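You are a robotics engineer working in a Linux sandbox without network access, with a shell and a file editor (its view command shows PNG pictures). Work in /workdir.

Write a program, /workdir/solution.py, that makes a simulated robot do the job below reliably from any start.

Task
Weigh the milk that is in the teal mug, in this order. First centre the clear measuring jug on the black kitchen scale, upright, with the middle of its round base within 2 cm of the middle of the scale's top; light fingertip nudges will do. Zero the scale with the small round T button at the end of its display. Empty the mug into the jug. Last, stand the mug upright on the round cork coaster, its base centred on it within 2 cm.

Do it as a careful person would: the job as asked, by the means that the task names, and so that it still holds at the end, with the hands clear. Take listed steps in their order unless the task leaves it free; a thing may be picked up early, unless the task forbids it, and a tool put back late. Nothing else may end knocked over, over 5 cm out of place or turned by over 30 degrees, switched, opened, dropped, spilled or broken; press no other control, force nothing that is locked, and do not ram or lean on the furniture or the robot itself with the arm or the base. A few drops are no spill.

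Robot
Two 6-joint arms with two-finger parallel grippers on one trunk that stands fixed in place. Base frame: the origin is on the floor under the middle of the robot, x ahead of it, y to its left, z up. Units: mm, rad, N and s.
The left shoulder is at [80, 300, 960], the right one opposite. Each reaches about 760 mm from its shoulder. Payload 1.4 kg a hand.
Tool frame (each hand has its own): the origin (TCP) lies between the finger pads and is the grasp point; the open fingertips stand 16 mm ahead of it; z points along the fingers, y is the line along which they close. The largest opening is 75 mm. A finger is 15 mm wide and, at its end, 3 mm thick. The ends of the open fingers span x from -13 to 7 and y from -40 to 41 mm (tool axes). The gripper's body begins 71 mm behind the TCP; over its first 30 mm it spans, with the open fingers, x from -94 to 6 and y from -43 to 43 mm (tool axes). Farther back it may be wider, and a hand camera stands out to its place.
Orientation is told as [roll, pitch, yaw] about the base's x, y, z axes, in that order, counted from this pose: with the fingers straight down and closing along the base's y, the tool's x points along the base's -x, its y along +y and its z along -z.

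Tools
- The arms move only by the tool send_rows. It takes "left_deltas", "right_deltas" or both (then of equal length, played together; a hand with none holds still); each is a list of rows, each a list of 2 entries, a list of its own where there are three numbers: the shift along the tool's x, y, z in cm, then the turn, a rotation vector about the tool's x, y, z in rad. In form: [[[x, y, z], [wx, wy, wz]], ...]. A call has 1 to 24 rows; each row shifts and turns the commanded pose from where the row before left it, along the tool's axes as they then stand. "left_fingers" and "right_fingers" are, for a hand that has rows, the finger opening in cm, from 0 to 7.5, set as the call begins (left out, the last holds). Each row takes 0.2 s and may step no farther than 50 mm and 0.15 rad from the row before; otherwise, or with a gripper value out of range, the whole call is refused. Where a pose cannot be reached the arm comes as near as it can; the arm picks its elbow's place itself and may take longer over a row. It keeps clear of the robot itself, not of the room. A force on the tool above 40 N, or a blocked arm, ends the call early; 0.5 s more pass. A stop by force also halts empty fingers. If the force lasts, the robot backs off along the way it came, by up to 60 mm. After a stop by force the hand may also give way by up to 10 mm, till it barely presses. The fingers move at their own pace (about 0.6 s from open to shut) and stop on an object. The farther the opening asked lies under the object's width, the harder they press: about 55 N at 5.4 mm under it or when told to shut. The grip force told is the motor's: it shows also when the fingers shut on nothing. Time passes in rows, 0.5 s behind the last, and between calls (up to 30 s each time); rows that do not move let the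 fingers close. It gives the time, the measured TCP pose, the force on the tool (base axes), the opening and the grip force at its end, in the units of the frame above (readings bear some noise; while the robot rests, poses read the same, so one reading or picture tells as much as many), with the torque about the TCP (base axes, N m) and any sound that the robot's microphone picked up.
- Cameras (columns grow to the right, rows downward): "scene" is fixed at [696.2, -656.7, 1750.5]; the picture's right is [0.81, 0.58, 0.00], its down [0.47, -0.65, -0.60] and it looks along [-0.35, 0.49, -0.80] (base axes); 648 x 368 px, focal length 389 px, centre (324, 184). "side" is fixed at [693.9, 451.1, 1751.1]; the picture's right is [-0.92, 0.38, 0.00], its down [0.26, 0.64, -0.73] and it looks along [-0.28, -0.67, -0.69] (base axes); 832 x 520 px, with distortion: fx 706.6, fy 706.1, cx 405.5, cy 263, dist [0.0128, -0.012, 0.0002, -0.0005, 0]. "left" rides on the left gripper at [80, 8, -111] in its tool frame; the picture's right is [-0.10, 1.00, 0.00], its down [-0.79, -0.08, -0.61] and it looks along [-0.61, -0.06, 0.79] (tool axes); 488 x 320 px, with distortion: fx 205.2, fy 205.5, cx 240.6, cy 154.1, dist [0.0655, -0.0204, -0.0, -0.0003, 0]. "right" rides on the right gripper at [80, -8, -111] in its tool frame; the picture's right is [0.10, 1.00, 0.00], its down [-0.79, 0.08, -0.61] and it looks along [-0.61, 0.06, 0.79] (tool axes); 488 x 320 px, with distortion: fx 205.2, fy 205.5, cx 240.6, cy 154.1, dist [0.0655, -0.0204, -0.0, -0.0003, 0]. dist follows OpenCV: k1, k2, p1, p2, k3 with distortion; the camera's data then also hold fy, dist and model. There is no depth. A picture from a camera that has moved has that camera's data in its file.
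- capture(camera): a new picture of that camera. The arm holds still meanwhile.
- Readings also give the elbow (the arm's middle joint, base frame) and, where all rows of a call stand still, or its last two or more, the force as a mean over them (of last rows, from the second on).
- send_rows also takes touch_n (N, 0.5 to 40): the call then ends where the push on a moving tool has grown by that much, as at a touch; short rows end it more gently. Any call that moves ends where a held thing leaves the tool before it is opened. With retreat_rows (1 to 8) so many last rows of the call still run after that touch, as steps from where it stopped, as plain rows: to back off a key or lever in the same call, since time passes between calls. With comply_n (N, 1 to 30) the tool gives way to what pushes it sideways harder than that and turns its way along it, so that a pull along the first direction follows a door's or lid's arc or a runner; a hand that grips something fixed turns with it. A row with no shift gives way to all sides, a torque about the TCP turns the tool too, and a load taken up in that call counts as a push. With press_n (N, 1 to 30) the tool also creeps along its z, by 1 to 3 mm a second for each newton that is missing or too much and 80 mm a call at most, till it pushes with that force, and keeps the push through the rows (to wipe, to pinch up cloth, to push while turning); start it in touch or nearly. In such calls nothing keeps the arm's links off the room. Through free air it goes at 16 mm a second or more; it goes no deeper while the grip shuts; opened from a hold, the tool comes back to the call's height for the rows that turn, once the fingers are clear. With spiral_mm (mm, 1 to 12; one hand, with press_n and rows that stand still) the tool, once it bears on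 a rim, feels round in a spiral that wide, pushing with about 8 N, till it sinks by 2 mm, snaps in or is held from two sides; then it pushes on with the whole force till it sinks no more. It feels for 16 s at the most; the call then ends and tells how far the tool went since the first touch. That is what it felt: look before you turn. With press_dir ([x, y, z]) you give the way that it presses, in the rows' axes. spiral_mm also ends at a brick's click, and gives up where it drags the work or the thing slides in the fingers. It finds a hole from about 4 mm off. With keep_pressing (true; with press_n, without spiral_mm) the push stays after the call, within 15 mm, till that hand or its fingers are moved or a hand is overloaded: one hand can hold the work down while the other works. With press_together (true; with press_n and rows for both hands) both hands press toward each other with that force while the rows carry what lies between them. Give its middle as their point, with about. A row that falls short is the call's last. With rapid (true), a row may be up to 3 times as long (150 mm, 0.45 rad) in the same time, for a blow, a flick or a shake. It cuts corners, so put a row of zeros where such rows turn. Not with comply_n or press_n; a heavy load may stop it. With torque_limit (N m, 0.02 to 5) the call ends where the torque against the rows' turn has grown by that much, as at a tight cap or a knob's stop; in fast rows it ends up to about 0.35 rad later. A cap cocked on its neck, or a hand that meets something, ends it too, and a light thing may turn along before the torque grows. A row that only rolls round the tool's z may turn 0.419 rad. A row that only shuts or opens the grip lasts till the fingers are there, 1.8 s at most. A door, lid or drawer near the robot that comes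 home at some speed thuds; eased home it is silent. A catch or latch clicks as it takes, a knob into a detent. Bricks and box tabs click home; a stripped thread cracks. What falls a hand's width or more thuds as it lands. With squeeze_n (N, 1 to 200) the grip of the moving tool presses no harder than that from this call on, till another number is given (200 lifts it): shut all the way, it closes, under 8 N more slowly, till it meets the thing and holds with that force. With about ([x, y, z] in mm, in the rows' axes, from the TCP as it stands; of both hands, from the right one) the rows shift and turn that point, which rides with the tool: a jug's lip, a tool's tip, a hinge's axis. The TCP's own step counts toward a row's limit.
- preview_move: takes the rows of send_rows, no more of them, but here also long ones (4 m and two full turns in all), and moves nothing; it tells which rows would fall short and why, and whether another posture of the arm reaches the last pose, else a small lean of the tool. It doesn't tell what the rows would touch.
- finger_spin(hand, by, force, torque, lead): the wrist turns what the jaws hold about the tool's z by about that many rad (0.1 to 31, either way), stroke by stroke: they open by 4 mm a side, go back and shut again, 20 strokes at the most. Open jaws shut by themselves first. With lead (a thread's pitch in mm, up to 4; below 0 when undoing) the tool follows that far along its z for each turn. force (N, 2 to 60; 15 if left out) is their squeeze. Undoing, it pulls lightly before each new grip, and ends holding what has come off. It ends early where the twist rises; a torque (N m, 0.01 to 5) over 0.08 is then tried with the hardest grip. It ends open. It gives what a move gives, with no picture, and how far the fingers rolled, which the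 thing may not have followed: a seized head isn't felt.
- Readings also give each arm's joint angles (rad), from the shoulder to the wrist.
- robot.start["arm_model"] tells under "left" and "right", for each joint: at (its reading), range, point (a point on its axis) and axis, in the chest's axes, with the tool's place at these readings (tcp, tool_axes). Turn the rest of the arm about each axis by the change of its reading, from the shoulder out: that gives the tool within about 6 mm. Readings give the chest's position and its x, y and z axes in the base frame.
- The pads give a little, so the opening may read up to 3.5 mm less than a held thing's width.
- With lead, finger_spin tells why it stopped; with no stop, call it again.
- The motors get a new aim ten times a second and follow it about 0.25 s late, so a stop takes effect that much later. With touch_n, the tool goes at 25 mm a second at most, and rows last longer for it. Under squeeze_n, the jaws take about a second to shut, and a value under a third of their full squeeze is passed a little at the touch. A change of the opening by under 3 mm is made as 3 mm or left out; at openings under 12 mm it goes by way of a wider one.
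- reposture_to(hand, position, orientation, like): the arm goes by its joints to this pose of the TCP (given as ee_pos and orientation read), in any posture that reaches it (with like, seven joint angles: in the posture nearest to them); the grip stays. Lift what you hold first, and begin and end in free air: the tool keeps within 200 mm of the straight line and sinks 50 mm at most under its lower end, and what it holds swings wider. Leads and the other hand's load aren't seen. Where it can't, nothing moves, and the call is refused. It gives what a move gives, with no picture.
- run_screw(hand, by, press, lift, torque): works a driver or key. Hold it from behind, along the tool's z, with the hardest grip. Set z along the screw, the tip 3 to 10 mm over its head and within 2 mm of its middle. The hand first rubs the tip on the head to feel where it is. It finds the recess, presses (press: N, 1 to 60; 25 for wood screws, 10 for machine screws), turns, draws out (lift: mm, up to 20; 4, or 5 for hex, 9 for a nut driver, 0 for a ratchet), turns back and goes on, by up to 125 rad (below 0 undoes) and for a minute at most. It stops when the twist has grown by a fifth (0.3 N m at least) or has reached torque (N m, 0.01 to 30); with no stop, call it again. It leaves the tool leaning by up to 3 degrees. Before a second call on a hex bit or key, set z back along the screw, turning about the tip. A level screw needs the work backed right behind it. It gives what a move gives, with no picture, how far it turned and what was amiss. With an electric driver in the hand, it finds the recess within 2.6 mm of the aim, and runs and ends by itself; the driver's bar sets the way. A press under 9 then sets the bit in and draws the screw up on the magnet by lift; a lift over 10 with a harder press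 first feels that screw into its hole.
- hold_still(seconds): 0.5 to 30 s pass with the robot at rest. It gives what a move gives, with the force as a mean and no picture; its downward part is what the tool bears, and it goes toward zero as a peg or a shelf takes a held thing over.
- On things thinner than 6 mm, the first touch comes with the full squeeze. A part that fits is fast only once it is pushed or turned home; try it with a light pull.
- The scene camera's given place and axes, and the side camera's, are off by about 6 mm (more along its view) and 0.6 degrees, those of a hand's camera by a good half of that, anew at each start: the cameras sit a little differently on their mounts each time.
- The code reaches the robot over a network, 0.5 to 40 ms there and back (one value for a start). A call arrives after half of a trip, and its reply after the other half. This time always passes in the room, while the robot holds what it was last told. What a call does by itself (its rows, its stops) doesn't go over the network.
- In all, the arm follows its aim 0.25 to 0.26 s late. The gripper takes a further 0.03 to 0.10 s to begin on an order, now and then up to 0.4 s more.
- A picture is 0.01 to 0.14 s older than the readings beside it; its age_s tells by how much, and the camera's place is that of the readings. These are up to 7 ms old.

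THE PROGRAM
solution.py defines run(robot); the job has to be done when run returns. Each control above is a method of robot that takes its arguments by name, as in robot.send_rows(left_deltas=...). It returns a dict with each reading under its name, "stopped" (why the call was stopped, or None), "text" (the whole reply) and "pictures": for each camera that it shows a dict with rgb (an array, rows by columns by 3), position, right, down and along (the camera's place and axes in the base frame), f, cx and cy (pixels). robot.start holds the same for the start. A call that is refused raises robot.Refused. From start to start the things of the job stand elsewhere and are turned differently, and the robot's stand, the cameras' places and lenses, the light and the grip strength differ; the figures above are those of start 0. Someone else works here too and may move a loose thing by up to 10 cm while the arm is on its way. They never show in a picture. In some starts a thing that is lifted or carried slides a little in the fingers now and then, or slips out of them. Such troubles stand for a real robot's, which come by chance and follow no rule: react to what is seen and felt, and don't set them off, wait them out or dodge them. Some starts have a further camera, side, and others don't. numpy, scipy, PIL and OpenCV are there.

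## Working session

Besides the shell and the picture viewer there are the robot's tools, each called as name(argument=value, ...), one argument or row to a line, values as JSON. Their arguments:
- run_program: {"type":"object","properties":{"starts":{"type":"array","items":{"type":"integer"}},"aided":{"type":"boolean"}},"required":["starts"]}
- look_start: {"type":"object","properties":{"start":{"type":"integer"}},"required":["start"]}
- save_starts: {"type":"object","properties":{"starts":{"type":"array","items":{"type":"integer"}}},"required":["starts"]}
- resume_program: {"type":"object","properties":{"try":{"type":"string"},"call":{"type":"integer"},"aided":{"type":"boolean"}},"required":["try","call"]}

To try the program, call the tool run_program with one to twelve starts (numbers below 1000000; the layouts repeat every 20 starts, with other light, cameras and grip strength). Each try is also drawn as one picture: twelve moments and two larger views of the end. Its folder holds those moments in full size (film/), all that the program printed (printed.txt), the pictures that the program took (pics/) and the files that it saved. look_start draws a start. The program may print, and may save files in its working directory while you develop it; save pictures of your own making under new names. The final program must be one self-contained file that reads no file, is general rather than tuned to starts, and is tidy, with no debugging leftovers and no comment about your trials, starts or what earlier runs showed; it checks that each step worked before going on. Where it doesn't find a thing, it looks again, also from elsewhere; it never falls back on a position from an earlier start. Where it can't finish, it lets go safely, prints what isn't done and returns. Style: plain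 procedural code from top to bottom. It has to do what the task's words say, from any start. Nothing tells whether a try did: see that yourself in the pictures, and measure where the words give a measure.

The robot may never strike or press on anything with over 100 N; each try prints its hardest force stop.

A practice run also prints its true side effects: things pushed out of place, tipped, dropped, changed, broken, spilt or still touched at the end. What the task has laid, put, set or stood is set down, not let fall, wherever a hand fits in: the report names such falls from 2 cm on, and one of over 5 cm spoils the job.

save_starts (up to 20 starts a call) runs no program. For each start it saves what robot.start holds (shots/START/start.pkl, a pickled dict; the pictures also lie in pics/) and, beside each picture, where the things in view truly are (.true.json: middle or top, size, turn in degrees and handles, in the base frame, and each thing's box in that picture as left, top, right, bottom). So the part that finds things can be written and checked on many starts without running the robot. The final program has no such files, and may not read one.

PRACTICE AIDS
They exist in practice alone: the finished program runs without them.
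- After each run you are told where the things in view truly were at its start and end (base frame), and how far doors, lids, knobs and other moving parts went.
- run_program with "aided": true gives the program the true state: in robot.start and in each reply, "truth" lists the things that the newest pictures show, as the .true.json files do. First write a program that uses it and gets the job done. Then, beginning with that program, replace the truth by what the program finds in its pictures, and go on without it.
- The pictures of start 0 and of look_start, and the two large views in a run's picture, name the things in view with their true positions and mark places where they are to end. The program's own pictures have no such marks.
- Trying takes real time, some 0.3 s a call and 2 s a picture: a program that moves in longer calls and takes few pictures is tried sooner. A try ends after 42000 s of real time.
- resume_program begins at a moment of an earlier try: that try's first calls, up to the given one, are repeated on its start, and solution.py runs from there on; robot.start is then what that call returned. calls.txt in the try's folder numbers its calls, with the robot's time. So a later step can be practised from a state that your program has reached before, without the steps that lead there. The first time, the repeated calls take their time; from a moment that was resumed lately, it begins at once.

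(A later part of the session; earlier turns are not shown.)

```bash
cd /workdir; ls; ls dev dev/parts runs; cat dev/parts/a_geo.py dev/parts/b_cam.py
```

```text
crop.py
dev
mont.py
pics
runs
shots
solution.py
start0
tab.py
dev:
__pycache__
kin.py
lib.py
parts
per.py
show.py
t1.py
t10.py
t11.py
t12.py
t13.py
t14.py
t15.py
t16.py
t17.py
t18.py
t19.py
t2.py
t20.py
t21.py
t3.py
t4.py
t5.py
t6.py
t7.py
t8.py
t9.py
vis.py

dev/parts:
a_geo.py
b_cam.py
c_find.py
c_jug.py
c_mug.py

runs:
003_start0
004_start14
005_start14
006_start0
006_start1
006_start10
006_start11
006_start15
006_start19
006_start2
006_start3
006_start5
006_start6
006_start7
006_start8
import cv2
import numpy as np
from scipy.spatial.transform import Rotation

# Sizes in mm. Each thing's own frame has its origin on the surface that it stands on.
COUNTER = 920.0
SCALE_HALF, SCALE_TOP, SCALE_CORNER = (110.0, 85.0), 18.0, 17.0
DISPLAY, DISPLAY_HALF = (-88.0, 0.0), (12.5, 30.5)
BUTTON, BUTTON_R = np.array([-86.0, -55.0, 21.0]), 8.5
JUG_BASE_R, JUG_RIM_R, JUG_H, JUG_BAR = 50.0, 60.0, 145.0, 99.0
MUG_R, MUG_H = 39.0, 95.0
MUG_HANDLE = np.array([[41, 80], [55, 80], [65, 76], [70.5, 65], [70.5, 43], [67, 32], [59, 26], [41, 20.5]], float)
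COASTER_R, COASTER_H = 48.0, 7.0
TIP = np.array([4.0, 0.0, 16.0])  # the fingertips in the tool frame
FINGERS_DOWN = np.diag([-1.0, 1.0, -1.0])
UP = np.array([0.0, 0.0, 1.0])

state = {}


class Failed(Exception):
    """A step that cannot be done."""


# ---------------------------------------------------------------- geometry

def rotation(vector):
    return Rotation.from_rotvec(np.asarray(vector, float)).as_matrix()


def rotation_vector(matrix):
    return Rotation.from_matrix(matrix).as_rotvec()


def about_z(degrees):
    return rotation(UP * np.radians(degrees))


def level(degrees):
    """The level unit vector(s) at this azimuth."""
    a = np.radians(degrees)
    return np.stack([np.cos(a), np.sin(a), 0 * a], -1)


def azimuth(vector):
    return np.degrees(np.arctan2(vector[..., 1], vector[..., 0]))


def wrap(degrees):
    return (degrees + 180) % 360 - 180


def aim(az, pitch, roll=0):
    """Tool axes for fingers that point along az, pitch degrees below level."""
    return about_z(az) @ rotation([0, np.radians(pitch - 90), 0]) @ FINGERS_DOWN @ about_z(roll)


def segments(corners, step, closed=False):
    """Cuts a polyline into short pieces, as an array of pairs of ends."""
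    corners = np.asarray(corners, float)
    if closed:
        corners = np.vstack([corners, corners[:1]])
    pieces = []
    for a, b in zip(corners, corners[1:]):
        points = np.linspace(a, b, max(1, round(np.linalg.norm(b - a) / step)) + 1)
        pieces.append(np.stack([points[:-1], points[1:]], 1))
    return np.vstack(pieces)


def arc(centre, radius, count, first=0, last=360):
    points = np.asarray(centre, float) + radius * level(np.linspace(first, last, count + 1))
    return np.stack([points[:-1], points[1:]], 1)


# ---------------------------------------------------------------- pictures

def project(view, points):
    local = (points - view["position"]) @ view["axes"].T
    depth = np.maximum(local[..., 2], 1.0)
    x, y = local[..., 0] / depth, local[..., 1] / depth
    k1, k2, p1, p2, k3 = view["dist"]
    r = np.minimum(x * x + y * y, 3.0)
    gain = 1 + r * (k1 + r * (k2 + r * k3))
    u = x * gain + 2 * p1 * x * y + p2 * (r + 2 * x * x)
    v = y * gain + 2 * p2 * x * y + p1 * (r + 2 * y * y)
    return np.stack([u, v], -1) * view["focal"] + view["centre"]


def sample(image, pixels):
    """The image's values at these pixels; zero outside it."""
    flat = np.clip(pixels, -9, 9999).astype(np.float32).reshape(-1, 2)
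    rows = np.pad(flat, ((0, -len(flat) % 1024), (0, 0))).reshape(-1, 1024, 2)
    values = cv2.remap(image, rows, None, cv2.INTER_LINEAR).reshape((-1,) + image.shape[2:])
    return values[:len(flat)].reshape(pixels.shape[:-1] + image.shape[2:])


def make_view(picture):
    """A picture with its lens model and the colour measures that the finders use."""
    rgb = cv2.GaussianBlur(np.asarray(picture["rgb"], np.float32), (0, 0), 0.7)
    rgb *= 130 / np.percentile(rgb, 65)
    red, green, blue = rgb.transpose(2, 0, 1)
    return {
        "position": np.array(picture["position"], float),
        "axes": np.array([picture["right"], picture["down"], picture["along"]], float),
        "focal": np.array([picture["f"], picture.get("fy", picture["f"])], float),
        "centre": np.array([picture["cx"], picture["cy"]], float),
        "dist": np.array(picture.get("dist", np.zeros(5)), float),
        "colour": rgb,
        "light": rgb.mean(2),
        "warm": 1.5 * red - 0.5 * blue,
        "wood": (red - blue) / (red + blue + 20),
        "green": green - red,
        "haze": blue - 0.25 * red,
        "teal": np.clip((np.minimum(green, 1.5 * blue) - red) / (green + red + 16) / 0.08 - 0.6, 0, 1),
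        "free": np.ones(red.shape, np.float32),
    }


def edge_profiles(view, image, pieces, polarity, offsets):
    """How strongly the image steps across each piece, at these offsets (px) along its normal.

    Polarity 1 asks for higher values on the right of a piece, -1 on its left, 0 for either.
    """
    ends = project(view, pieces)
    middle, along = ends.mean(1), ends[:, 1] - ends[:, 0]
    normal = along[:, ::-1] * [-1, 1] / (np.linalg.norm(along, axis=1, keepdims=True) + 1e-6)
    across = middle[:, None] + offsets[:, None] * normal[:, None]
    spots = across[:, :, None] + np.array([-0.33, 0, 0.33])[:, None] * along[:, None, None]
    reach = normal[:, None, None]
    step = (sample(image, spots + reach) - sample(image, spots - reach)).mean(2)
    if step.ndim == 3:
        step = np.sqrt((step ** 2).mean(2))
    polarity = np.broadcast_to(polarity, len(pieces))[:, None]
    step = np.where(polarity == 0, np.abs(step), np.maximum(step * polarity, 0))
    clear = np.minimum(sample(view["free"], across + normal[:, None]), sample(view["free"], across - normal[:, None]))
    return step * (clear > 0.9), clear > 0.9, middle, normal


def edge_votes(view, image, pieces, polarity, contrast, half=1.5):
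    """From 0 to 1, how well each piece lies on an edge; for many placings of an outline at once."""
    ends = project(view, pieces)
    middle, along = ends.mean(-2), ends[..., 1, :] - ends[..., 0, :]
    reach = half * along[..., ::-1] * [-1, 1] / (np.linalg.norm(along, axis=-1, keepdims=True) + 1e-6)
    step = sample(image, middle + reach) - sample(image, middle - reach)
    if image.ndim == 3:
        step = np.sqrt((step ** 2).mean(-1))
    step = np.where(np.asarray(polarity) == 0, np.abs(step), np.maximum(step * polarity, 0))
    clear = np.minimum(sample(view["free"], middle + reach), sample(view["free"], middle - reach)) > 0.9
    return clear * step / (step + contrast)


def lattice(*ranges):
    return np.stack(np.meshgrid(*ranges, indexing="ij"), -1).reshape(-1, len(ranges))


def fit_edges(view, image, outline, guess, spread, polarity, contrast, reaches=(8, 4, 2), prior=None):
    """Refines the parameters of outline(parameters) until it lies on the image's edges.

    Returns them, and for each piece whether it is in sight and whether it found an edge.
    """
    x, spread = np.array(guess, float), np.array(spread, float)
    prior = x.copy() if prior is None else np.array(prior, float)
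    for reach in reaches:
        offsets = np.arange(-2 * reach, 2 * reach + 0.1, 0.5)
        step, clear, middle, normal = edge_profiles(view, image, outline(x), polarity, offsets)
        peaks = (step >= np.roll(step, 1, 1)) & (step >= np.roll(step, -1, 1))
        strength = peaks * step ** 2 / (step ** 2 + contrast ** 2)
        nudged = [project(view, outline(x + 0.01 * d)).mean(1) for d in np.diag(spread)]
        slope = np.stack([((m - middle) * normal).sum(1) / 0.01 for m in nudged], 1)
        move = np.zeros(len(x))
        for width in np.geomspace(reach, max(0.8, reach / 4), 8):
            weight = strength * np.exp(-0.5 * ((offsets - (slope @ move)[:, None]) / width) ** 2)
            total = weight.sum(1)
            trust = total / (total + 0.25) / max(1.0, width)
            target = weight @ offsets / (total + 1e-9)
            move = np.linalg.solve((slope.T * trust) @ slope + np.eye(len(x)),
                                   slope.T @ (trust * target) + (prior - x) / spread)
        x = x + move * spread
    return x, clear[:, len(offsets) // 2], total > 0.3


def finger_outline(gap):
    """Both fingers' silhouettes in the tool frame, as the hand's camera sees them."""
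    pieces = []
    for side in (1, -1):
        edge = np.array(FINGER) + [0, gap / 2, 0]
        pieces.append(segments((edge * [1, side, 1])[::side], 3.5))
    return np.vstack(pieces)


FINGER = [[-59, 4, -39], [-11.6, -1, 1.2], [3.4, 0, 15], [5.4, 2.7, 14.3], [7.4, 6.4, -15.8], [7.4, 14, -34], [7.4, 22, -54]]


def hide_gripper(view, gap):
    """Marks the pixels that the hand itself covers; the view is in the tool frame."""
    solids = [[[x, y, z] for x in (-94, 12) for y in (-62, 62) for z in (-100, -69)]]
    for side in (1, -1):
        finger = np.array(FINGER[2:] + [[-94, 0, -71], [7, 23, -68], [7, 0, -68]]) + [0, gap / 2, 0]
        solids.append(finger * [1, side, 1])
    for solid in solids:
        edges = np.vstack([np.linspace(a, b, 6) for a in np.array(solid, float) for b in np.array(solid, float)])
        hull = cv2.convexHull(np.clip(project(view, edges), -2000, 2000).astype(np.int32))
        cv2.fillConvexPoly(view["free"], hull, 0)
    view["free"] = cv2.erode(view["free"], np.ones((5, 5)))


def reframe(view, origin, axes):
    """The same view, told in the frame that has this origin and these axes."""
    return dict(view, position=(view["position"] - origin) @ axes, axes=view["axes"] @ axes)


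def mount_error(view, gap):
    """Where the camera truly sits, from where it sees the fingers; the view is in the tool frame."""
    fingers = finger_outline(gap)
    shifts = lattice(*[np.arange(-10, 10.1, 1.25)] * 3)
    votes = edge_votes(view, view["warm"], fingers - shifts[:, None, None], -1, 40, 2).mean(1)
    guess = shifts[np.argmax(votes - 0.0003 * (shifts ** 2).sum(1))]
    shift, _, found = fit_edges(view, view["warm"], lambda x: fingers - x, guess, [4, 4, 4], -1, 25, (3, 2), np.zeros(3))
    return shift, found.mean()
```

```bash
cd /workdir; cat dev/parts/c_find.py dev/parts/c_mug.py dev/parts/c_jug.py dev/per.py
```

```text
# ---------------------------------------------------------------- finding things
# A pose is [x, y, yaw, height error, tilt about x, tilt about y]. The last three stand for the
# error in the camera's own pose, which turns about view["pivot"].

def placed(view, pose, points):
    """Points of a thing with this pose, where the view's camera data put them."""
    tilt = rotation(np.radians([pose[4], pose[5], 0]))
    upright = points @ about_z(pose[2]).T + [pose[0], pose[1], COUNTER + pose[3]]
    return (upright - view["pivot"]) @ tilt.T + view["pivot"]


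def seen_from(view, pose):
    """The view, told in the frame of a thing with this pose."""
    axes = rotation(np.radians([pose[4], pose[5], 0])) @ about_z(pose[2])
    return reframe(view, placed(view, pose, np.zeros(3)), axes)


def pose_spread(view, yaw):
    return [40, 40, yaw, view["slack"][0], view["slack"][1], view["slack"][1]]


def top_view(view, name, xs, ys, height):
    x, y = np.meshgrid(xs, ys, indexing="ij")
    return sample(view[name], project(view, np.stack([x, y, np.full_like(x, height)], -1)))


def search_area(near, reach, step):
    """Grid lines over the counter: round a place, or over all that the arms can reach."""
    if near is None:
        return np.arange(320.0, 830, step), np.arange(-680.0, 420, step)
    return [c + np.arange(-reach, reach + 1.0, step) for c in near[:2]]


def scale_outline(camera):
    """The edges of the scale's top and of its display, and their polarities."""
    hx, hy = np.array(SCALE_HALF) - SCALE_CORNER
    corners = [arc([x * hx, y * hy, SCALE_TOP], SCALE_CORNER, 3, 90 * i, 90 * i + 90)
               for i, (x, y) in enumerate([(1, 1), (-1, 1), (-1, -1), (1, -1)])]
    plate = segments(np.vstack([np.vstack([c[:, 0], c[-1:, 1]]) for c in corners]), 9, closed=True)
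    outward = np.cross(plate[:, 1] - plate[:, 0], UP)
    plate[((camera - plate[:, 0]) * outward).sum(1) > 0, :, 2] -= NEAR
    box = np.array([(1, 1), (-1, 1), (-1, -1), (1, -1)]) * DISPLAY_HALF + DISPLAY
    display = segments(np.c_[box, np.full(4, SCALE_TOP)], 4.5, closed=True)
    return np.vstack([plate, display]), np.r_[np.ones(len(plate)), -np.ones(len(display))]


def find_scale(view, near=None):
    """The scale's pose: a grey plate on wood, with a bright display at one end."""
    xs, ys = search_area(near, 280, 4)
    free = top_view(view, "free", xs, ys, COUNTER + SCALE_TOP)
    wood = top_view(view, "wood", xs, ys, COUNTER + SCALE_TOP)
    light = np.log(top_view(view, "light", xs, ys, COUNTER + SCALE_TOP) + 20)
    grey = free * np.clip(1 - wood / (0.55 * np.percentile(wood[free > 0.9], 70, method="higher")), -0.5, 0.5) * 2
    bright = free * np.clip(light - cv2.blur(light * free, (15, 15)) / (cv2.blur(free, (15, 15)) + 1e-3), -0.5, 0.5) * 2
    grid = lattice(*[np.arange(-160.0, 161, 4)] * 2)
    found = []
    for yaw in range(-180, 180, 5):
        local = grid @ about_z(yaw)[:2, :2]
        score = 0
        for image, centre, half, band in ((grey, (0, 0), SCALE_HALF, 24), (0.6 * bright, DISPLAY, DISPLAY_HALF, 10)):
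            beyond = (np.abs(local - centre) - half).max(1).reshape(81, 81)
            inside, outside = beyond < 0, (beyond > 0) & (beyond < band)
            kernel = inside / inside.sum() - outside / outside.sum()
            score = score + cv2.filter2D(image, -1, kernel, borderType=cv2.BORDER_CONSTANT)
        i, j = np.unravel_index(np.argmax(score), score.shape)
        found.append((score[i, j], xs[i], ys[j], yaw))
    _, x, y, yaw = max(found)
    return fit_scale(view, [x, y, yaw, 0, 0, 0])


def fit_scale(view, guess, reaches=(8, 4, 2)):
    pieces, polarity = scale_outline(seen_from(view, guess)["position"])
    pose, seen, found = fit_edges(view, view["warm"], lambda x: placed(view, x, pieces), guess,
                                  pose_spread(view, 10), polarity, 15, reaches, np.r_[guess[:3], 0, 0, 0])
    return pose, found[polarity > 0].mean(), found[polarity < 0].mean()

NEAR=3

def mug_outline(camera):
    """The edges of the mug's teal wall as seen from this point of the mug's frame."""
    facing, radius = azimuth(camera), MUG_R - EDGE
    half = np.degrees(np.arccos(min(0.9, radius / np.hypot(*camera[:2]))))
    left, right = radius * level(facing - half), radius * level(facing + half)
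    steep = np.clip(camera[2] / np.linalg.norm(camera - MUG_R * level(facing)), 0, 1)
    foot = arc(UP * FOOT * (1 - np.sqrt(1 - steep ** 2)), radius - FOOT * (1 - steep), 14, facing - 0.8 * half, facing + 0.8 * half)
    rim = arc(UP * MUG_H, radius - (RIM if camera[2] > MUG_H else 1), 14, facing + 0.8 * half, facing - 0.8 * half)
    return np.vstack([segments([left + UP * 90, left + UP * 12], 5), foot,
                      segments([right + UP * 12, right + UP * 90], 5), rim])
EDGE,FOOT,RIM=0.8,5,1.5


def mug_votes(view, spots):
    """For a mug at each of these spots: the share of teal on its wall, and just outside it."""
    toward = view["position"] - spots
    facing = azimuth(toward)[:, None]
    half = np.degrees(np.arccos(np.minimum(0.9, MUG_R / np.hypot(toward[:, :1], toward[:, 1:2]))))
    wall = [[a, MUG_R, z] for a in (-0.7, -0.35, 0, 0.35, 0.7) for z in (10, 35, 60, 88)]
    around = [[a, MUG_R + 6, z] for a in (-1, 1) for z in (12, 40, 60, 85)]
    around += [[a, r, z] for a in (-0.6, -0.2, 0.2, 0.6) for r, z in ((MUG_R, -7), (MUG_R - 8, MUG_H + 6))]
    teal = (view["teal"] - 0.4) * view["free"]
    shares = []
    for part in (np.array(wall), np.array(around)):
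        points = spots[:, None] + part[:, 1:2] * level(facing + half * part[:, 0]) + part[:, 2:] * UP
        shares.append(sample(teal, project(view, points)).mean(1) + 0.4)
    return shares


def find_mug(view, near=None, reach=150):
    """The mug's pose, without its turn: a teal wall with no teal round it."""
    spots = lattice(*search_area(near, reach, 7), COUNTER + view["slack"][1] * np.arange(-6.0, 7, 2))
    for step in (3, 0):
        inside, outside = mug_votes(view, spots)
        best = spots[np.argmax(inside - outside - 0.001 * np.abs(spots[:, 2] - COUNTER))]
        spots = best + step * lattice(*[np.arange(-4.0, 5)] * 3) * [1, 1, min(1, view["slack"][1])]
    return fit_mug(view, [best[0], best[1], 0, best[2] - COUNTER, 0, 0])


def fit_mug(view, pose):
    for name, polarity, reach in (("green", -1, 5), ("colour", 0, 4), ("colour", 0, 2)):
        pieces = mug_outline(seen_from(view, pose)["position"])
        pose, seen, found = fit_edges(view, view[name], lambda x: placed(view, x, pieces), pose,
                                      pose_spread(view, 0.01), polarity, 15, [reach], np.r_[pose[:3], 0, 0, 0])
    inside, outside = mug_votes(seen_from(view, pose), np.zeros((1, 3)))
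    return pose, found.mean(), (inside - outside)[0]


def handle_votes(view, pose):
    """For each turn of the mug, 0 to 359 degrees, how much teal lies where its handle would stick out."""
    own = seen_from(view, pose)
    line = segments(MUG_HANDLE, 4).mean(1)
    points = line[:, :1] * level(np.arange(360.0))[:, None] + line[:, 1:] * UP
    wall = np.vstack([arc(UP * z, MUG_R + 4, 24)[:, 0] for z in (0, MUG_H + 2)])
    beside = view["free"].copy()
    cv2.fillConvexPoly(beside, cv2.convexHull(np.clip(project(own, wall), -2000, 2000).astype(np.int32)), 0)
    width = view["focal"][0] * 3 / np.linalg.norm(own["position"])
    teal = cv2.GaussianBlur(view["teal"], (0, 0), max(0.5, width)) - 0.25
    return sample(teal * beside, project(own, points)).mean(1)


def coaster_outline(camera):
    rim = arc(UP * COASTER_H, COASTER_R, 48)
    rim[((camera - rim[:, 0]) * rim[:, 0] * [1, 1, 0]).sum(1) > 0, :, 2] = CN
    return rim
CN=7


def find_coaster(view, near=None, reach=150):
    """The coaster's pose: a closed round edge about a plain, warm-coloured disc."""
    spots = lattice(*search_area(near, reach, 3), [-12.0, 0, 12] if near is not None else [0.0]) + UP * COUNTER
    middle = project(view, spots[:, None] + arc(UP * COASTER_H, 25, 8)[:, 0])
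    spots = spots[(sample(view["wood"] * view["free"], middle) > 0.08).mean(1) > 0.6]
    if not len(spots):
        return np.zeros(6), 0, 0
    rim = arc(UP * (COASTER_H - 2), COASTER_R, 24)
    votes = edge_votes(view, view["colour"], spots[:, None, None] + rim, 0, 12, 1.2).mean(1)
    fits = []
    for _ in range(5):
        best = spots[np.argmax(votes)]
        votes[np.linalg.norm((spots - best)[:, :2], axis=1) < 20] = -1
        pieces = coaster_outline(view["position"] - best)
        pose, seen, found = fit_edges(view, view["colour"], lambda x: placed(view, x, pieces),
                                      [best[0], best[1], 0, best[2] - COUNTER, 0, 0], pose_spread(view, 0.01), 0, 6,
                                      (3, 2), [best[0], best[1], 0, 0, 0, 0])
        own = seen_from(view, pose)
        across = edge_votes(own, view["colour"], pieces, 0, 10, 1.2)
        spokes = np.stack([pieces[:, 0] * [0.8, 0.8, 1], pieces[:, 0] * [0.9, 0.9, 1]], 1)
        within = edge_votes(own, view["colour"], np.vstack([spokes, pieces * [0.8, 0.8, 1], pieces * [0.4, 0.4, 1]]), 0, 10, 1.2)
        fits.append((across.mean() - within.mean(), found.mean(), pose))
    fits.sort(key=lambda f: -f[0])
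    return fits[0][2], fits[0][0], fits[1][0] if np.linalg.norm((fits[1][2]-fits[0][2])[:2])>15 else fits[2][0]


def band_edges(pieces, camera, half_width):
    """Both edges of a strip along these pieces, as the camera sees it, with the strip on their left."""
    sight = pieces.mean(-2) - camera
    side = np.cross(sight, pieces[..., 1, :] - pieces[..., 0, :])
    side /= np.linalg.norm(side, axis=-1, keepdims=True)
    shift = (side * half_width(side)[..., None])[..., None, :]
    return np.concatenate([pieces + shift, (pieces - shift)[..., ::-1, :]], -3)


def jug_outline(camera):
    """The edges of the jug's foot, sides and rim, with the hazy plastic on their left."""
    facing, distance = azimuth(camera), np.hypot(*camera[:2])
    flare = (JUG_RIM_R - JUG_BASE_R) / JUG_H
    half = np.degrees(np.arccos(np.clip((JUG_BASE_R + flare * camera[2]) / distance, 0, 0.9)))
    left, right = ([JUG_BASE_R * level(a), JUG_RIM_R * level(a) + UP * JUG_H] for a in (facing - half, facing + half))
    foot = arc(UP * JF, JUG_BASE_R - JE, 26, facing - half, facing + half)
    rim = band_edges(arc(UP * (JUG_H - 1), JUG_RIM_R - 1, 20), camera, lambda side: np.full(side.shape[:-1], 0.0025 * np.linalg.norm(camera)))
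    return np.vstack([foot, segments(left[::-1], 12), segments(right, 12), rim])
JF,JE=1.5,0.5


def jug_votes(views, spots):
    """How well a jug at each of these spots on the scale fits the views, told in the scale's frame."""
    votes = 0
    for view in views:
        pieces = jug_outline(view["position"] - spots.mean(0))
        votes = votes + edge_votes(view, view["haze"], spots[:, None, None] + pieces, -1, 12, 1.3).mean(1)
    return votes / len(views)


def jug_handle_votes(views, spot):
    """For each turn of the jug, 0 to 359 degrees, how well its handle fits the views."""
    line = segments(JUG_HANDLE, 7)
    outward = level(np.arange(360.0))[:, None]
    pieces = spot + line[..., :1] * outward[:, None] + line[..., 1:] * UP
    votes = 0
    for view in views:
        edges = band_edges(pieces, view["position"], lambda side: np.hypot(4.7, 8.5 * (side * np.cross(UP, outward)).sum(-1)))
        both = edge_votes(view, view["haze"], edges, -1, 8, 1.3).reshape(360, 2, -1)
        votes = votes + np.sqrt(both[:, 0] * both[:, 1]).mean(1)
    return votes / len(views)
JUG_HANDLE = np.array([[62, 132], [82, 133], [94, 127], [99, 113], [99, 33]], float)


def find_jug(views):
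    """The middle of the jug's base in the scale's frame, and how clearly it stands out."""
    spots = lattice(np.arange(-100.0, 101, 2.5), np.arange(-80.0, 81, 2.5), [SCALE_TOP])
    votes = jug_votes(views, spots)
    best = spots[np.argmax(votes)]
    rival = votes[np.linalg.norm(spots - best, axis=1) > 15].max()
    spots = best + lattice(np.arange(-6.0, 6.1, 0.75), np.arange(-6.0, 6.1, 0.75), [0.0])
    votes = jug_votes(views, spots)
    return spots[np.argmax(votes)], votes.max(), rival

import glob
for _f in sorted(glob.glob('/workdir/dev/parts/[a-c]_*.py')): exec(compile(open(_f).read(),_f,'exec'))
import pickle
from vis import save, start, rpy2R
np.set_printoptions(precision=1,suppress=True,linewidth=190)
def shots(run): return pickle.load(open(f'/workdir/runs/{run}/shots.pkl','rb'))
def draw(im,view,pieces,col=(0,255,0),k=1,ok=None):
    e=project(view,pieces)
    for i,(a,b) in enumerate(e):
        m=((a+b)/2+.5)*k-.5
        if abs(m).max()<5000: cv2.circle(im,tuple(int(v*8) for v in m),8,col if ok is None or ok[i] else (255,0,255),-1,cv2.LINE_AA,3)
def big(p,k=2,g=0.75): return cv2.resize((255*(p['rgb']/255.)**g).astype(np.uint8),None,fx=k,fy=k,interpolation=cv2.INTER_CUBIC)
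def toolpose(p):
    h=p['cam']; return np.array(p['read'][h+'_ee_pos'],float),rpy2R(p['read'][h+'_orientation']),p['read'][h+'_finger_gap']
_cal={}
def hv(p,key=None):
    "calibrated view of a recorded picture"
    v=make_view(p)
    if p.get('cam') in('left','right'):
        P,R,g=toolpose(p); t=reframe(v,P,R); k=(key,p['cam'])
        if k not in _cal or key is None: _cal[k]=mount_error(t,g)[0]
        t['position']=t['position']+_cal[k]; hide_gripper(t,g)
        v.update(position=v['position']+R@_cal[k],free=t['free'],pivot=P,slack=(7,3.5))
    else: v.update(pivot=v['position'],slack=(1,0.02))
    return v
```

```bash
cd /workdir; cat dev/kin.py dev/lib.py dev/vis.py dev/show.py; cat solution.py; cat dev/t21.py
```

```text
import numpy as np
from scipy.spatial.transform import Rotation as Rot
DOWN=np.diag([-1.,1.,-1.])
J=[0,1,3,4,5,6]
def rotv(v):
    return Rot.from_rotvec(np.asarray(v,float)).as_matrix()
def logr(R): return Rot.from_matrix(R).as_rotvec()
def rpy2R(o): return Rot.from_euler('xyz',o).as_matrix()@DOWN
def R2rpy(R): return Rot.from_matrix(R@DOWN).as_euler('xyz')
def aim(az,pitch,roll=0):
    "degrees: azimuth, pitch below level, roll about tool z"
    return rotv([0,0,np.radians(az)])@rotv([0,np.radians(pitch-90),0])@DOWN@rotv([0,0,np.radians(roll)])
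def axrot(a,t):
    K=np.array([[0,-a[2],a[1]],[a[2],0,-a[0]],[-a[1],a[0],0]])
    return np.eye(3)+np.sin(t)*K+(1-np.cos(t))*K@K
def model(start,hand):
    m=start['arm_model'][hand]; c=np.array(start['chest position'])
    ax=np.array(m['axis'],float)[J]; ax/=np.linalg.norm(ax,axis=1)[:,None]
    U,_,V=np.linalg.svd(np.array(m['tool_axes']).T)
    return dict(at=np.array(m['at'])[J],lim=np.array(m['range'])[J],pt=np.array(m['point'])[J]+c,ax=ax,tcp=np.array(m['tcp'])+c,R=U@V)
def fk(m,q):
    R=np.eye(3);t=np.zeros(3);P=[];A=[]
    for i in range(6):
        p=R@m['pt'][i]+t;a=R@m['ax'][i];P.append(p);A.append(a)
        Q=axrot(a,q[i]-m['at'][i]); R=Q@R; t=Q@(t-p)+p
    return R@m['tcp']+t,R@m['R'],np.array(P),np.array(A)
def ik(m,p,R,q0=None,n=40):
    q=np.array(q0 if q0 is not None else [0,0.4,1.4,0.5,1.57,0],float)
    for _ in range(n):
        pp,RR,P,A=fk(m,q)
        e=np.r_[p-pp,200*logr(R@RR.T)]
        if np.linalg.norm(e)<0.3: break
        Jm=np.vstack([np.cross(A,pp-P).T,200*A.T])
        d=np.linalg.solve(Jm.T@Jm+25*np.eye(6),Jm.T@e)
        d*=min(1,0.4/np.abs(d).max())
        q=np.clip(q+d,m['lim'][:,0],m['lim'][:,1])
    return q,np.linalg.norm(e),np.minimum(q-m['lim'][:,0],m['lim'][:,1]-q).min()
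import numpy as np, pickle, os
from kin import *
np.set_printoptions(precision=2,suppress=True,linewidth=170)
S={}
_log=open('log.txt','a') if 'runs' in os.getcwd() else None
_p=print
def print(*a): _p(*a,file=_log,flush=True)
def init(robot):
    S.clear(); S.update(robot=robot,last=dict(robot.start),cmd={},shots=[],truth={})
    note(robot.start)
    for h in ('left','right'): S['cmd'][h]=pose(h)
    if 'arm_model' in robot.start: S['m']={h:model(robot.start,h) for h in ('left','right')}
def note(r):
    S['last'].update({k:v for k,v in r.items() if k!='pictures'})
    for t in r.get('truth') or []: S['truth'][t['name']]=t
    return r
def pose(h):
    return np.array(S['last'][h+'_ee_pos'],float),rpy2R(S['last'][h+'_orientation'])
def rows_to(h,way,step=25,turn=0.1):
    p,R=S['cmd'][h]; rows=[]; poses=[]
    for q,Q in way:
        q=np.asarray(q,float); w=logr(R.T@Q)
        n=max(1,int(np.ceil(max(np.linalg.norm(q-p)/step,np.linalg.norm(w)/turn))))
        d=(q-p)/n
        for i in range(n):
            rows.append([(R.T@d/10).tolist(),(w/n).tolist()]); p=p+d; R=R@rotv(w/n); poses.append((p,R))
    return rows,poses
def go(h,way,step=25,turn=0.1,fingers=None,tag='',**kw):
    rows,poses=rows_to(h,way,step,turn)
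    for i in range(0,len(rows),24):
        a=dict(kw); a[h+'_deltas']=rows[i:i+24]
        if fingers is not None: a[h+'_fingers']=fingers/10
        r=note(S['robot'].send_rows(**a))
        S['cmd'][h]=poses[min(i+24,len(rows))-1]
        short=[k for k in r if 'out of reach' in k]
        if r['stopped'] or short:
            print('STOP',tag,r['stopped'],[r[k] for k in short]); S['cmd'][h]=pose(h); break
    p,R=pose(h); q,Q=way[-1]
    print('%5.1f %s %-10s'%(r['clock'],h[0],tag),p,'err',p-q,'rot',np.degrees(logr(R@Q.T)),'F',r[h+'_contact_force'],'gap',r[h+'_finger_gap'],r[h+'_grip_force'],[(k,r[k]) for k in r if 'sound' in k or 'hear' in k])
    return r
def move(h,p,R,fix=0,**kw):
    r=go(h,[(p,R)],**kw)
    for i in range(fix):
        a,A=pose(h); c,C=S['cmd'][h]
        r=go(h,[(c+(p-a),R@A.T@C)],tag='fix')
    return r
def grip(h,mm,n=5,**kw):
    r=note(S['robot'].send_rows(**{h+'_deltas':[[[0,0,0],[0,0,0]]]*n,h+'_fingers':mm/10},**kw))
    print('grip',mm,pose(h)[0],r[h+'_finger_gap'],r[h+'_grip_force'],r[h+'_contact_force'],r['stopped'])
    return r
def shot(cam,tag=''):
    r=note(S['robot'].capture(camera=cam)); p=dict(r['pictures'][cam])
    p.update(tag=tag,cam=cam,read={k:v for k,v in S['last'].items() if k.startswith(('left_','right_','clock'))},truth=dict(S['truth']),cmd=dict(S['cmd']))
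    S['shots'].append(p); pickle.dump(S['shots'],open('shots.pkl','wb'))
    return p
def tr(n):
    t=S['truth'][n]; return t
def mug_true():
    t=S['truth']['mug']; return np.array(t['handles'][0]),t
def leave(h):
    p,R=pose(h); s=1 if h=='left' else -1
    if p[2]<1000: move(h,np.array([min(p[0],310),p[1],1020]),R,tag='up')
def first_ok(h,cands):
    for p,R in cands:
        q,e,mg=ik(S['m'][h],np.asarray(p,float),R)
        if e<1 and mg>0.08 and q[2]>0.4: return np.asarray(p,float),R
    print('none feasible'); return np.asarray(p,float),R
import numpy as np, cv2, pickle, glob, json
from kin import *
np.set_printoptions(precision=2,suppress=True,linewidth=170)
def load(run):
    return pickle.load(open(sorted(glob.glob(f'/workdir/runs/{run}*'))[-1]+'/shots.pkl','rb'))
def start(s):
    d=pickle.load(open(f'/workdir/shots/{s}/start.pkl','rb')); T={}
    for f in glob.glob(f'/workdir/shots/{s}/pics/*.true.json'):
        for t in json.load(open(f))['things']: T[t['name']]=t
    return d,T
def axes(p): return np.array([p['right'],p['down'],p['along']],float)
def project(p,X):
    c=(np.asarray(X,float)-p['position'])@axes(p).T
    z=np.maximum(c[...,2],1); x=c[...,0]/z; y=c[...,1]/z
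    k=p.get('dist',np.zeros(5)); r=np.minimum(x*x+y*y,3); g=1+k[0]*r+k[1]*r*r+k[4]*r**3
    return np.stack([p['f']*(x*g+2*k[2]*x*y+k[3]*(r+2*x*x))+p['cx'],p.get('fy',p['f'])*(y*g+k[2]*(r+2*y*y)+2*k[3]*x*y)+p['cy']],-1)
def rays(p,uv):
    K=np.array([[p['f'],0,p['cx']],[0,p.get('fy',p['f']),p['cy']],[0,0,1]])
    n=cv2.undistortPoints(np.asarray(uv,float).reshape(-1,1,2),K,np.array(p.get('dist',np.zeros(5)),float)).reshape(-1,2)
    return np.c_[n,np.ones(len(n))]@axes(p)
def plane_view(p,O,A,B,na,nb,mm=1):
    a,b=np.meshgrid(np.arange(na)*mm,np.arange(nb)*mm)
    uv=project(p,np.asarray(O,float)+a[...,None]*np.asarray(A,float)+b[...,None]*np.asarray(B,float)).astype(np.float32)
    return cv2.remap(p['rgb'],uv[...,0],uv[...,1],cv2.INTER_CUBIC)
def save(ims,nc,path='/tmp/a.png'):
    H=max(i.shape[0] for i in ims);W=max(i.shape[1] for i in ims); o=[]
    for i in ims:
        if i.ndim==2: i=np.dstack([i]*3)
        c=np.zeros((H,W,3),np.uint8); c[:i.shape[0],:i.shape[1]]=np.clip(i,0,255); o.append(c)
    while len(o)%nc: o.append(o[0]*0)
    cv2.imwrite(path,np.vstack([np.hstack(o[i:i+nc]) for i in range(0,len(o),nc)])[:,:,::-1])
def grid(im,step,col=(255,255,0)):
    im=im.copy(); im[::step,::3]=col; im[::3,::step]=col; return im
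import pickle,sys,cv2,numpy as np,glob
run=sorted(glob.glob(f'/workdir/runs/{sys.argv[1]}*'))[-1]
sh=pickle.load(open(run+'/shots.pkl','rb'))
sel=sys.argv[2]; W=int(sys.argv[3]) if len(sys.argv)>3 else 640; nc=int(sys.argv[4]) if len(sys.argv)>4 else 3
idx=[i for i,p in enumerate(sh) if sel=='all' or p['cam']==sel or p['tag']==sel] if not sel[0].isdigit() else list(map(int,sel.split(',')))
ims=[]
for i in idx:
    p=sh[i]; im=p['rgb'][:,:,::-1]
    if p['cam'] in('left','right'): im=im[::-1,::-1]
    im=cv2.resize(im,(W,int(W*im.shape[0]/im.shape[1])),interpolation=cv2.INTER_CUBIC)
    c=np.zeros((int(W*.66),W,3),np.uint8); c[:im.shape[0]]=im
    cv2.putText(c,f"{i} {p['cam']} {p['tag']}",(5,20),0,0.6,(0,255,0),2); ims.append(c)
while len(ims)%nc: ims.append(ims[0]*0)
cv2.imwrite('/tmp/a.png',np.vstack([np.hstack(ims[i:i+nc]) for i in range(0,len(ims),nc)]))
print(run,len(sh))
import sys; sys.path.insert(0,'/workdir/dev')
from lib import *
def run(robot):
    init(robot)
    leave('right'); leave('left')
    sc=np.array(tr('kitchen scale')['centre']); Hj=np.array(tr('measuring jug')['handles'][0]); B=np.array(tr('kitchen scale tare button')['handles'][0])
    H,t=mug_true(); C=np.array(tr('coaster')['centre'])
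    h='left'; home=pose(h)
    p,R=first_ok(h,[([sc[0]-170,sc[1]+110,1050],aim(-30,b)) for b in (70,65,60,55,50,45)])
    move(h,p,R,tag='L1',step=35,turn=.14); shot(h,'L1')
    R=aim(0,22); G=Hj+[0,0,5]
    move(h,G-R[:,2]*110,R,fingers=40,tag='L2'); shot(h,'L2')
    move(h,G-R[:,2]*45,R,tag='L3'); shot(h,'L3')
    go(h,[(G-R[:,2]*130,R),(np.array([300,250,1060.]),aim(0,65))],step=35,turn=.14,fingers=75,tag='back')
    h='right'
    p,R=first_ok(h,[([sc[0]-160,sc[1]-70,1045],aim(22,b)) for b in (75,70,65,60,55,50,45)])
    move(h,p,R,tag='R2',step=35,turn=.14); shot(h,'R2')
    R=aim(25,46)
    move(h,B-R[:,2]*16+[-15,-7,40],R,fingers=0,tag='R3'); shot(h,'R3')
    move(h,B-R[:,2]*16+[-60,-30,130],R,fingers=75,tag='up')
    p,R=first_ok(h,[([C[0]-80,C[1],1075],aim(0,b)) for b in (75,70,65,60,55,50,45,40,35,30)])
    move(h,p,R,tag='R6',step=35,turn=.14); shot(h,'R6')
    p,R=first_ok(h,[([H[0]-140,H[1]-30,1050],aim(0,b)) for b in (70,65,60,55,50,45,40)])
    go(h,[(p+[0,0,25],aim(0,45)),(p,R)],tag='R4',step=35,turn=.14); shot(h,'R4')
    R=aim(0,33)
    move(h,H-R[:,2]*50,R,fingers=30,tag='R5'); shot(h,'R5')
from per import *
for s in range(40):
    d,T=start(s); o=[]; c=np.array(T['kitchen scale']['centre'])
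    P=[d['pictures'][k] for k in('scene','side')]
    if s in (0,1,2,3,5,6,7,8,10,11,15,19): P.append(shots(f'006_start{s}')[0])
    for p in P:
        v=hv(p,s); x,a,b=find_scale(v,c if 'cam' in p else None)
        if a<.45 or b<.5 or abs(wrap(x[2]))>10 or np.linalg.norm(x[:2]-c[:2])>45: o.append(f'noscale {x[:2]-c[:2]} {x[2]:.0f} {a:.2f} {b:.2f}|'); continue
        w=[seen_from(v,x)]; j,a,b=find_jug(w); h=jug_handle_votes(w,j); k=h.argmax(); r=h[abs(wrap(np.arange(360)-k))>12].max()
        o.append(f'{j[:2]} {a:.2f}/{b:.2f} h{k} {h.max():.2f}/{r:.2f} |')
    print(s,*o)
```

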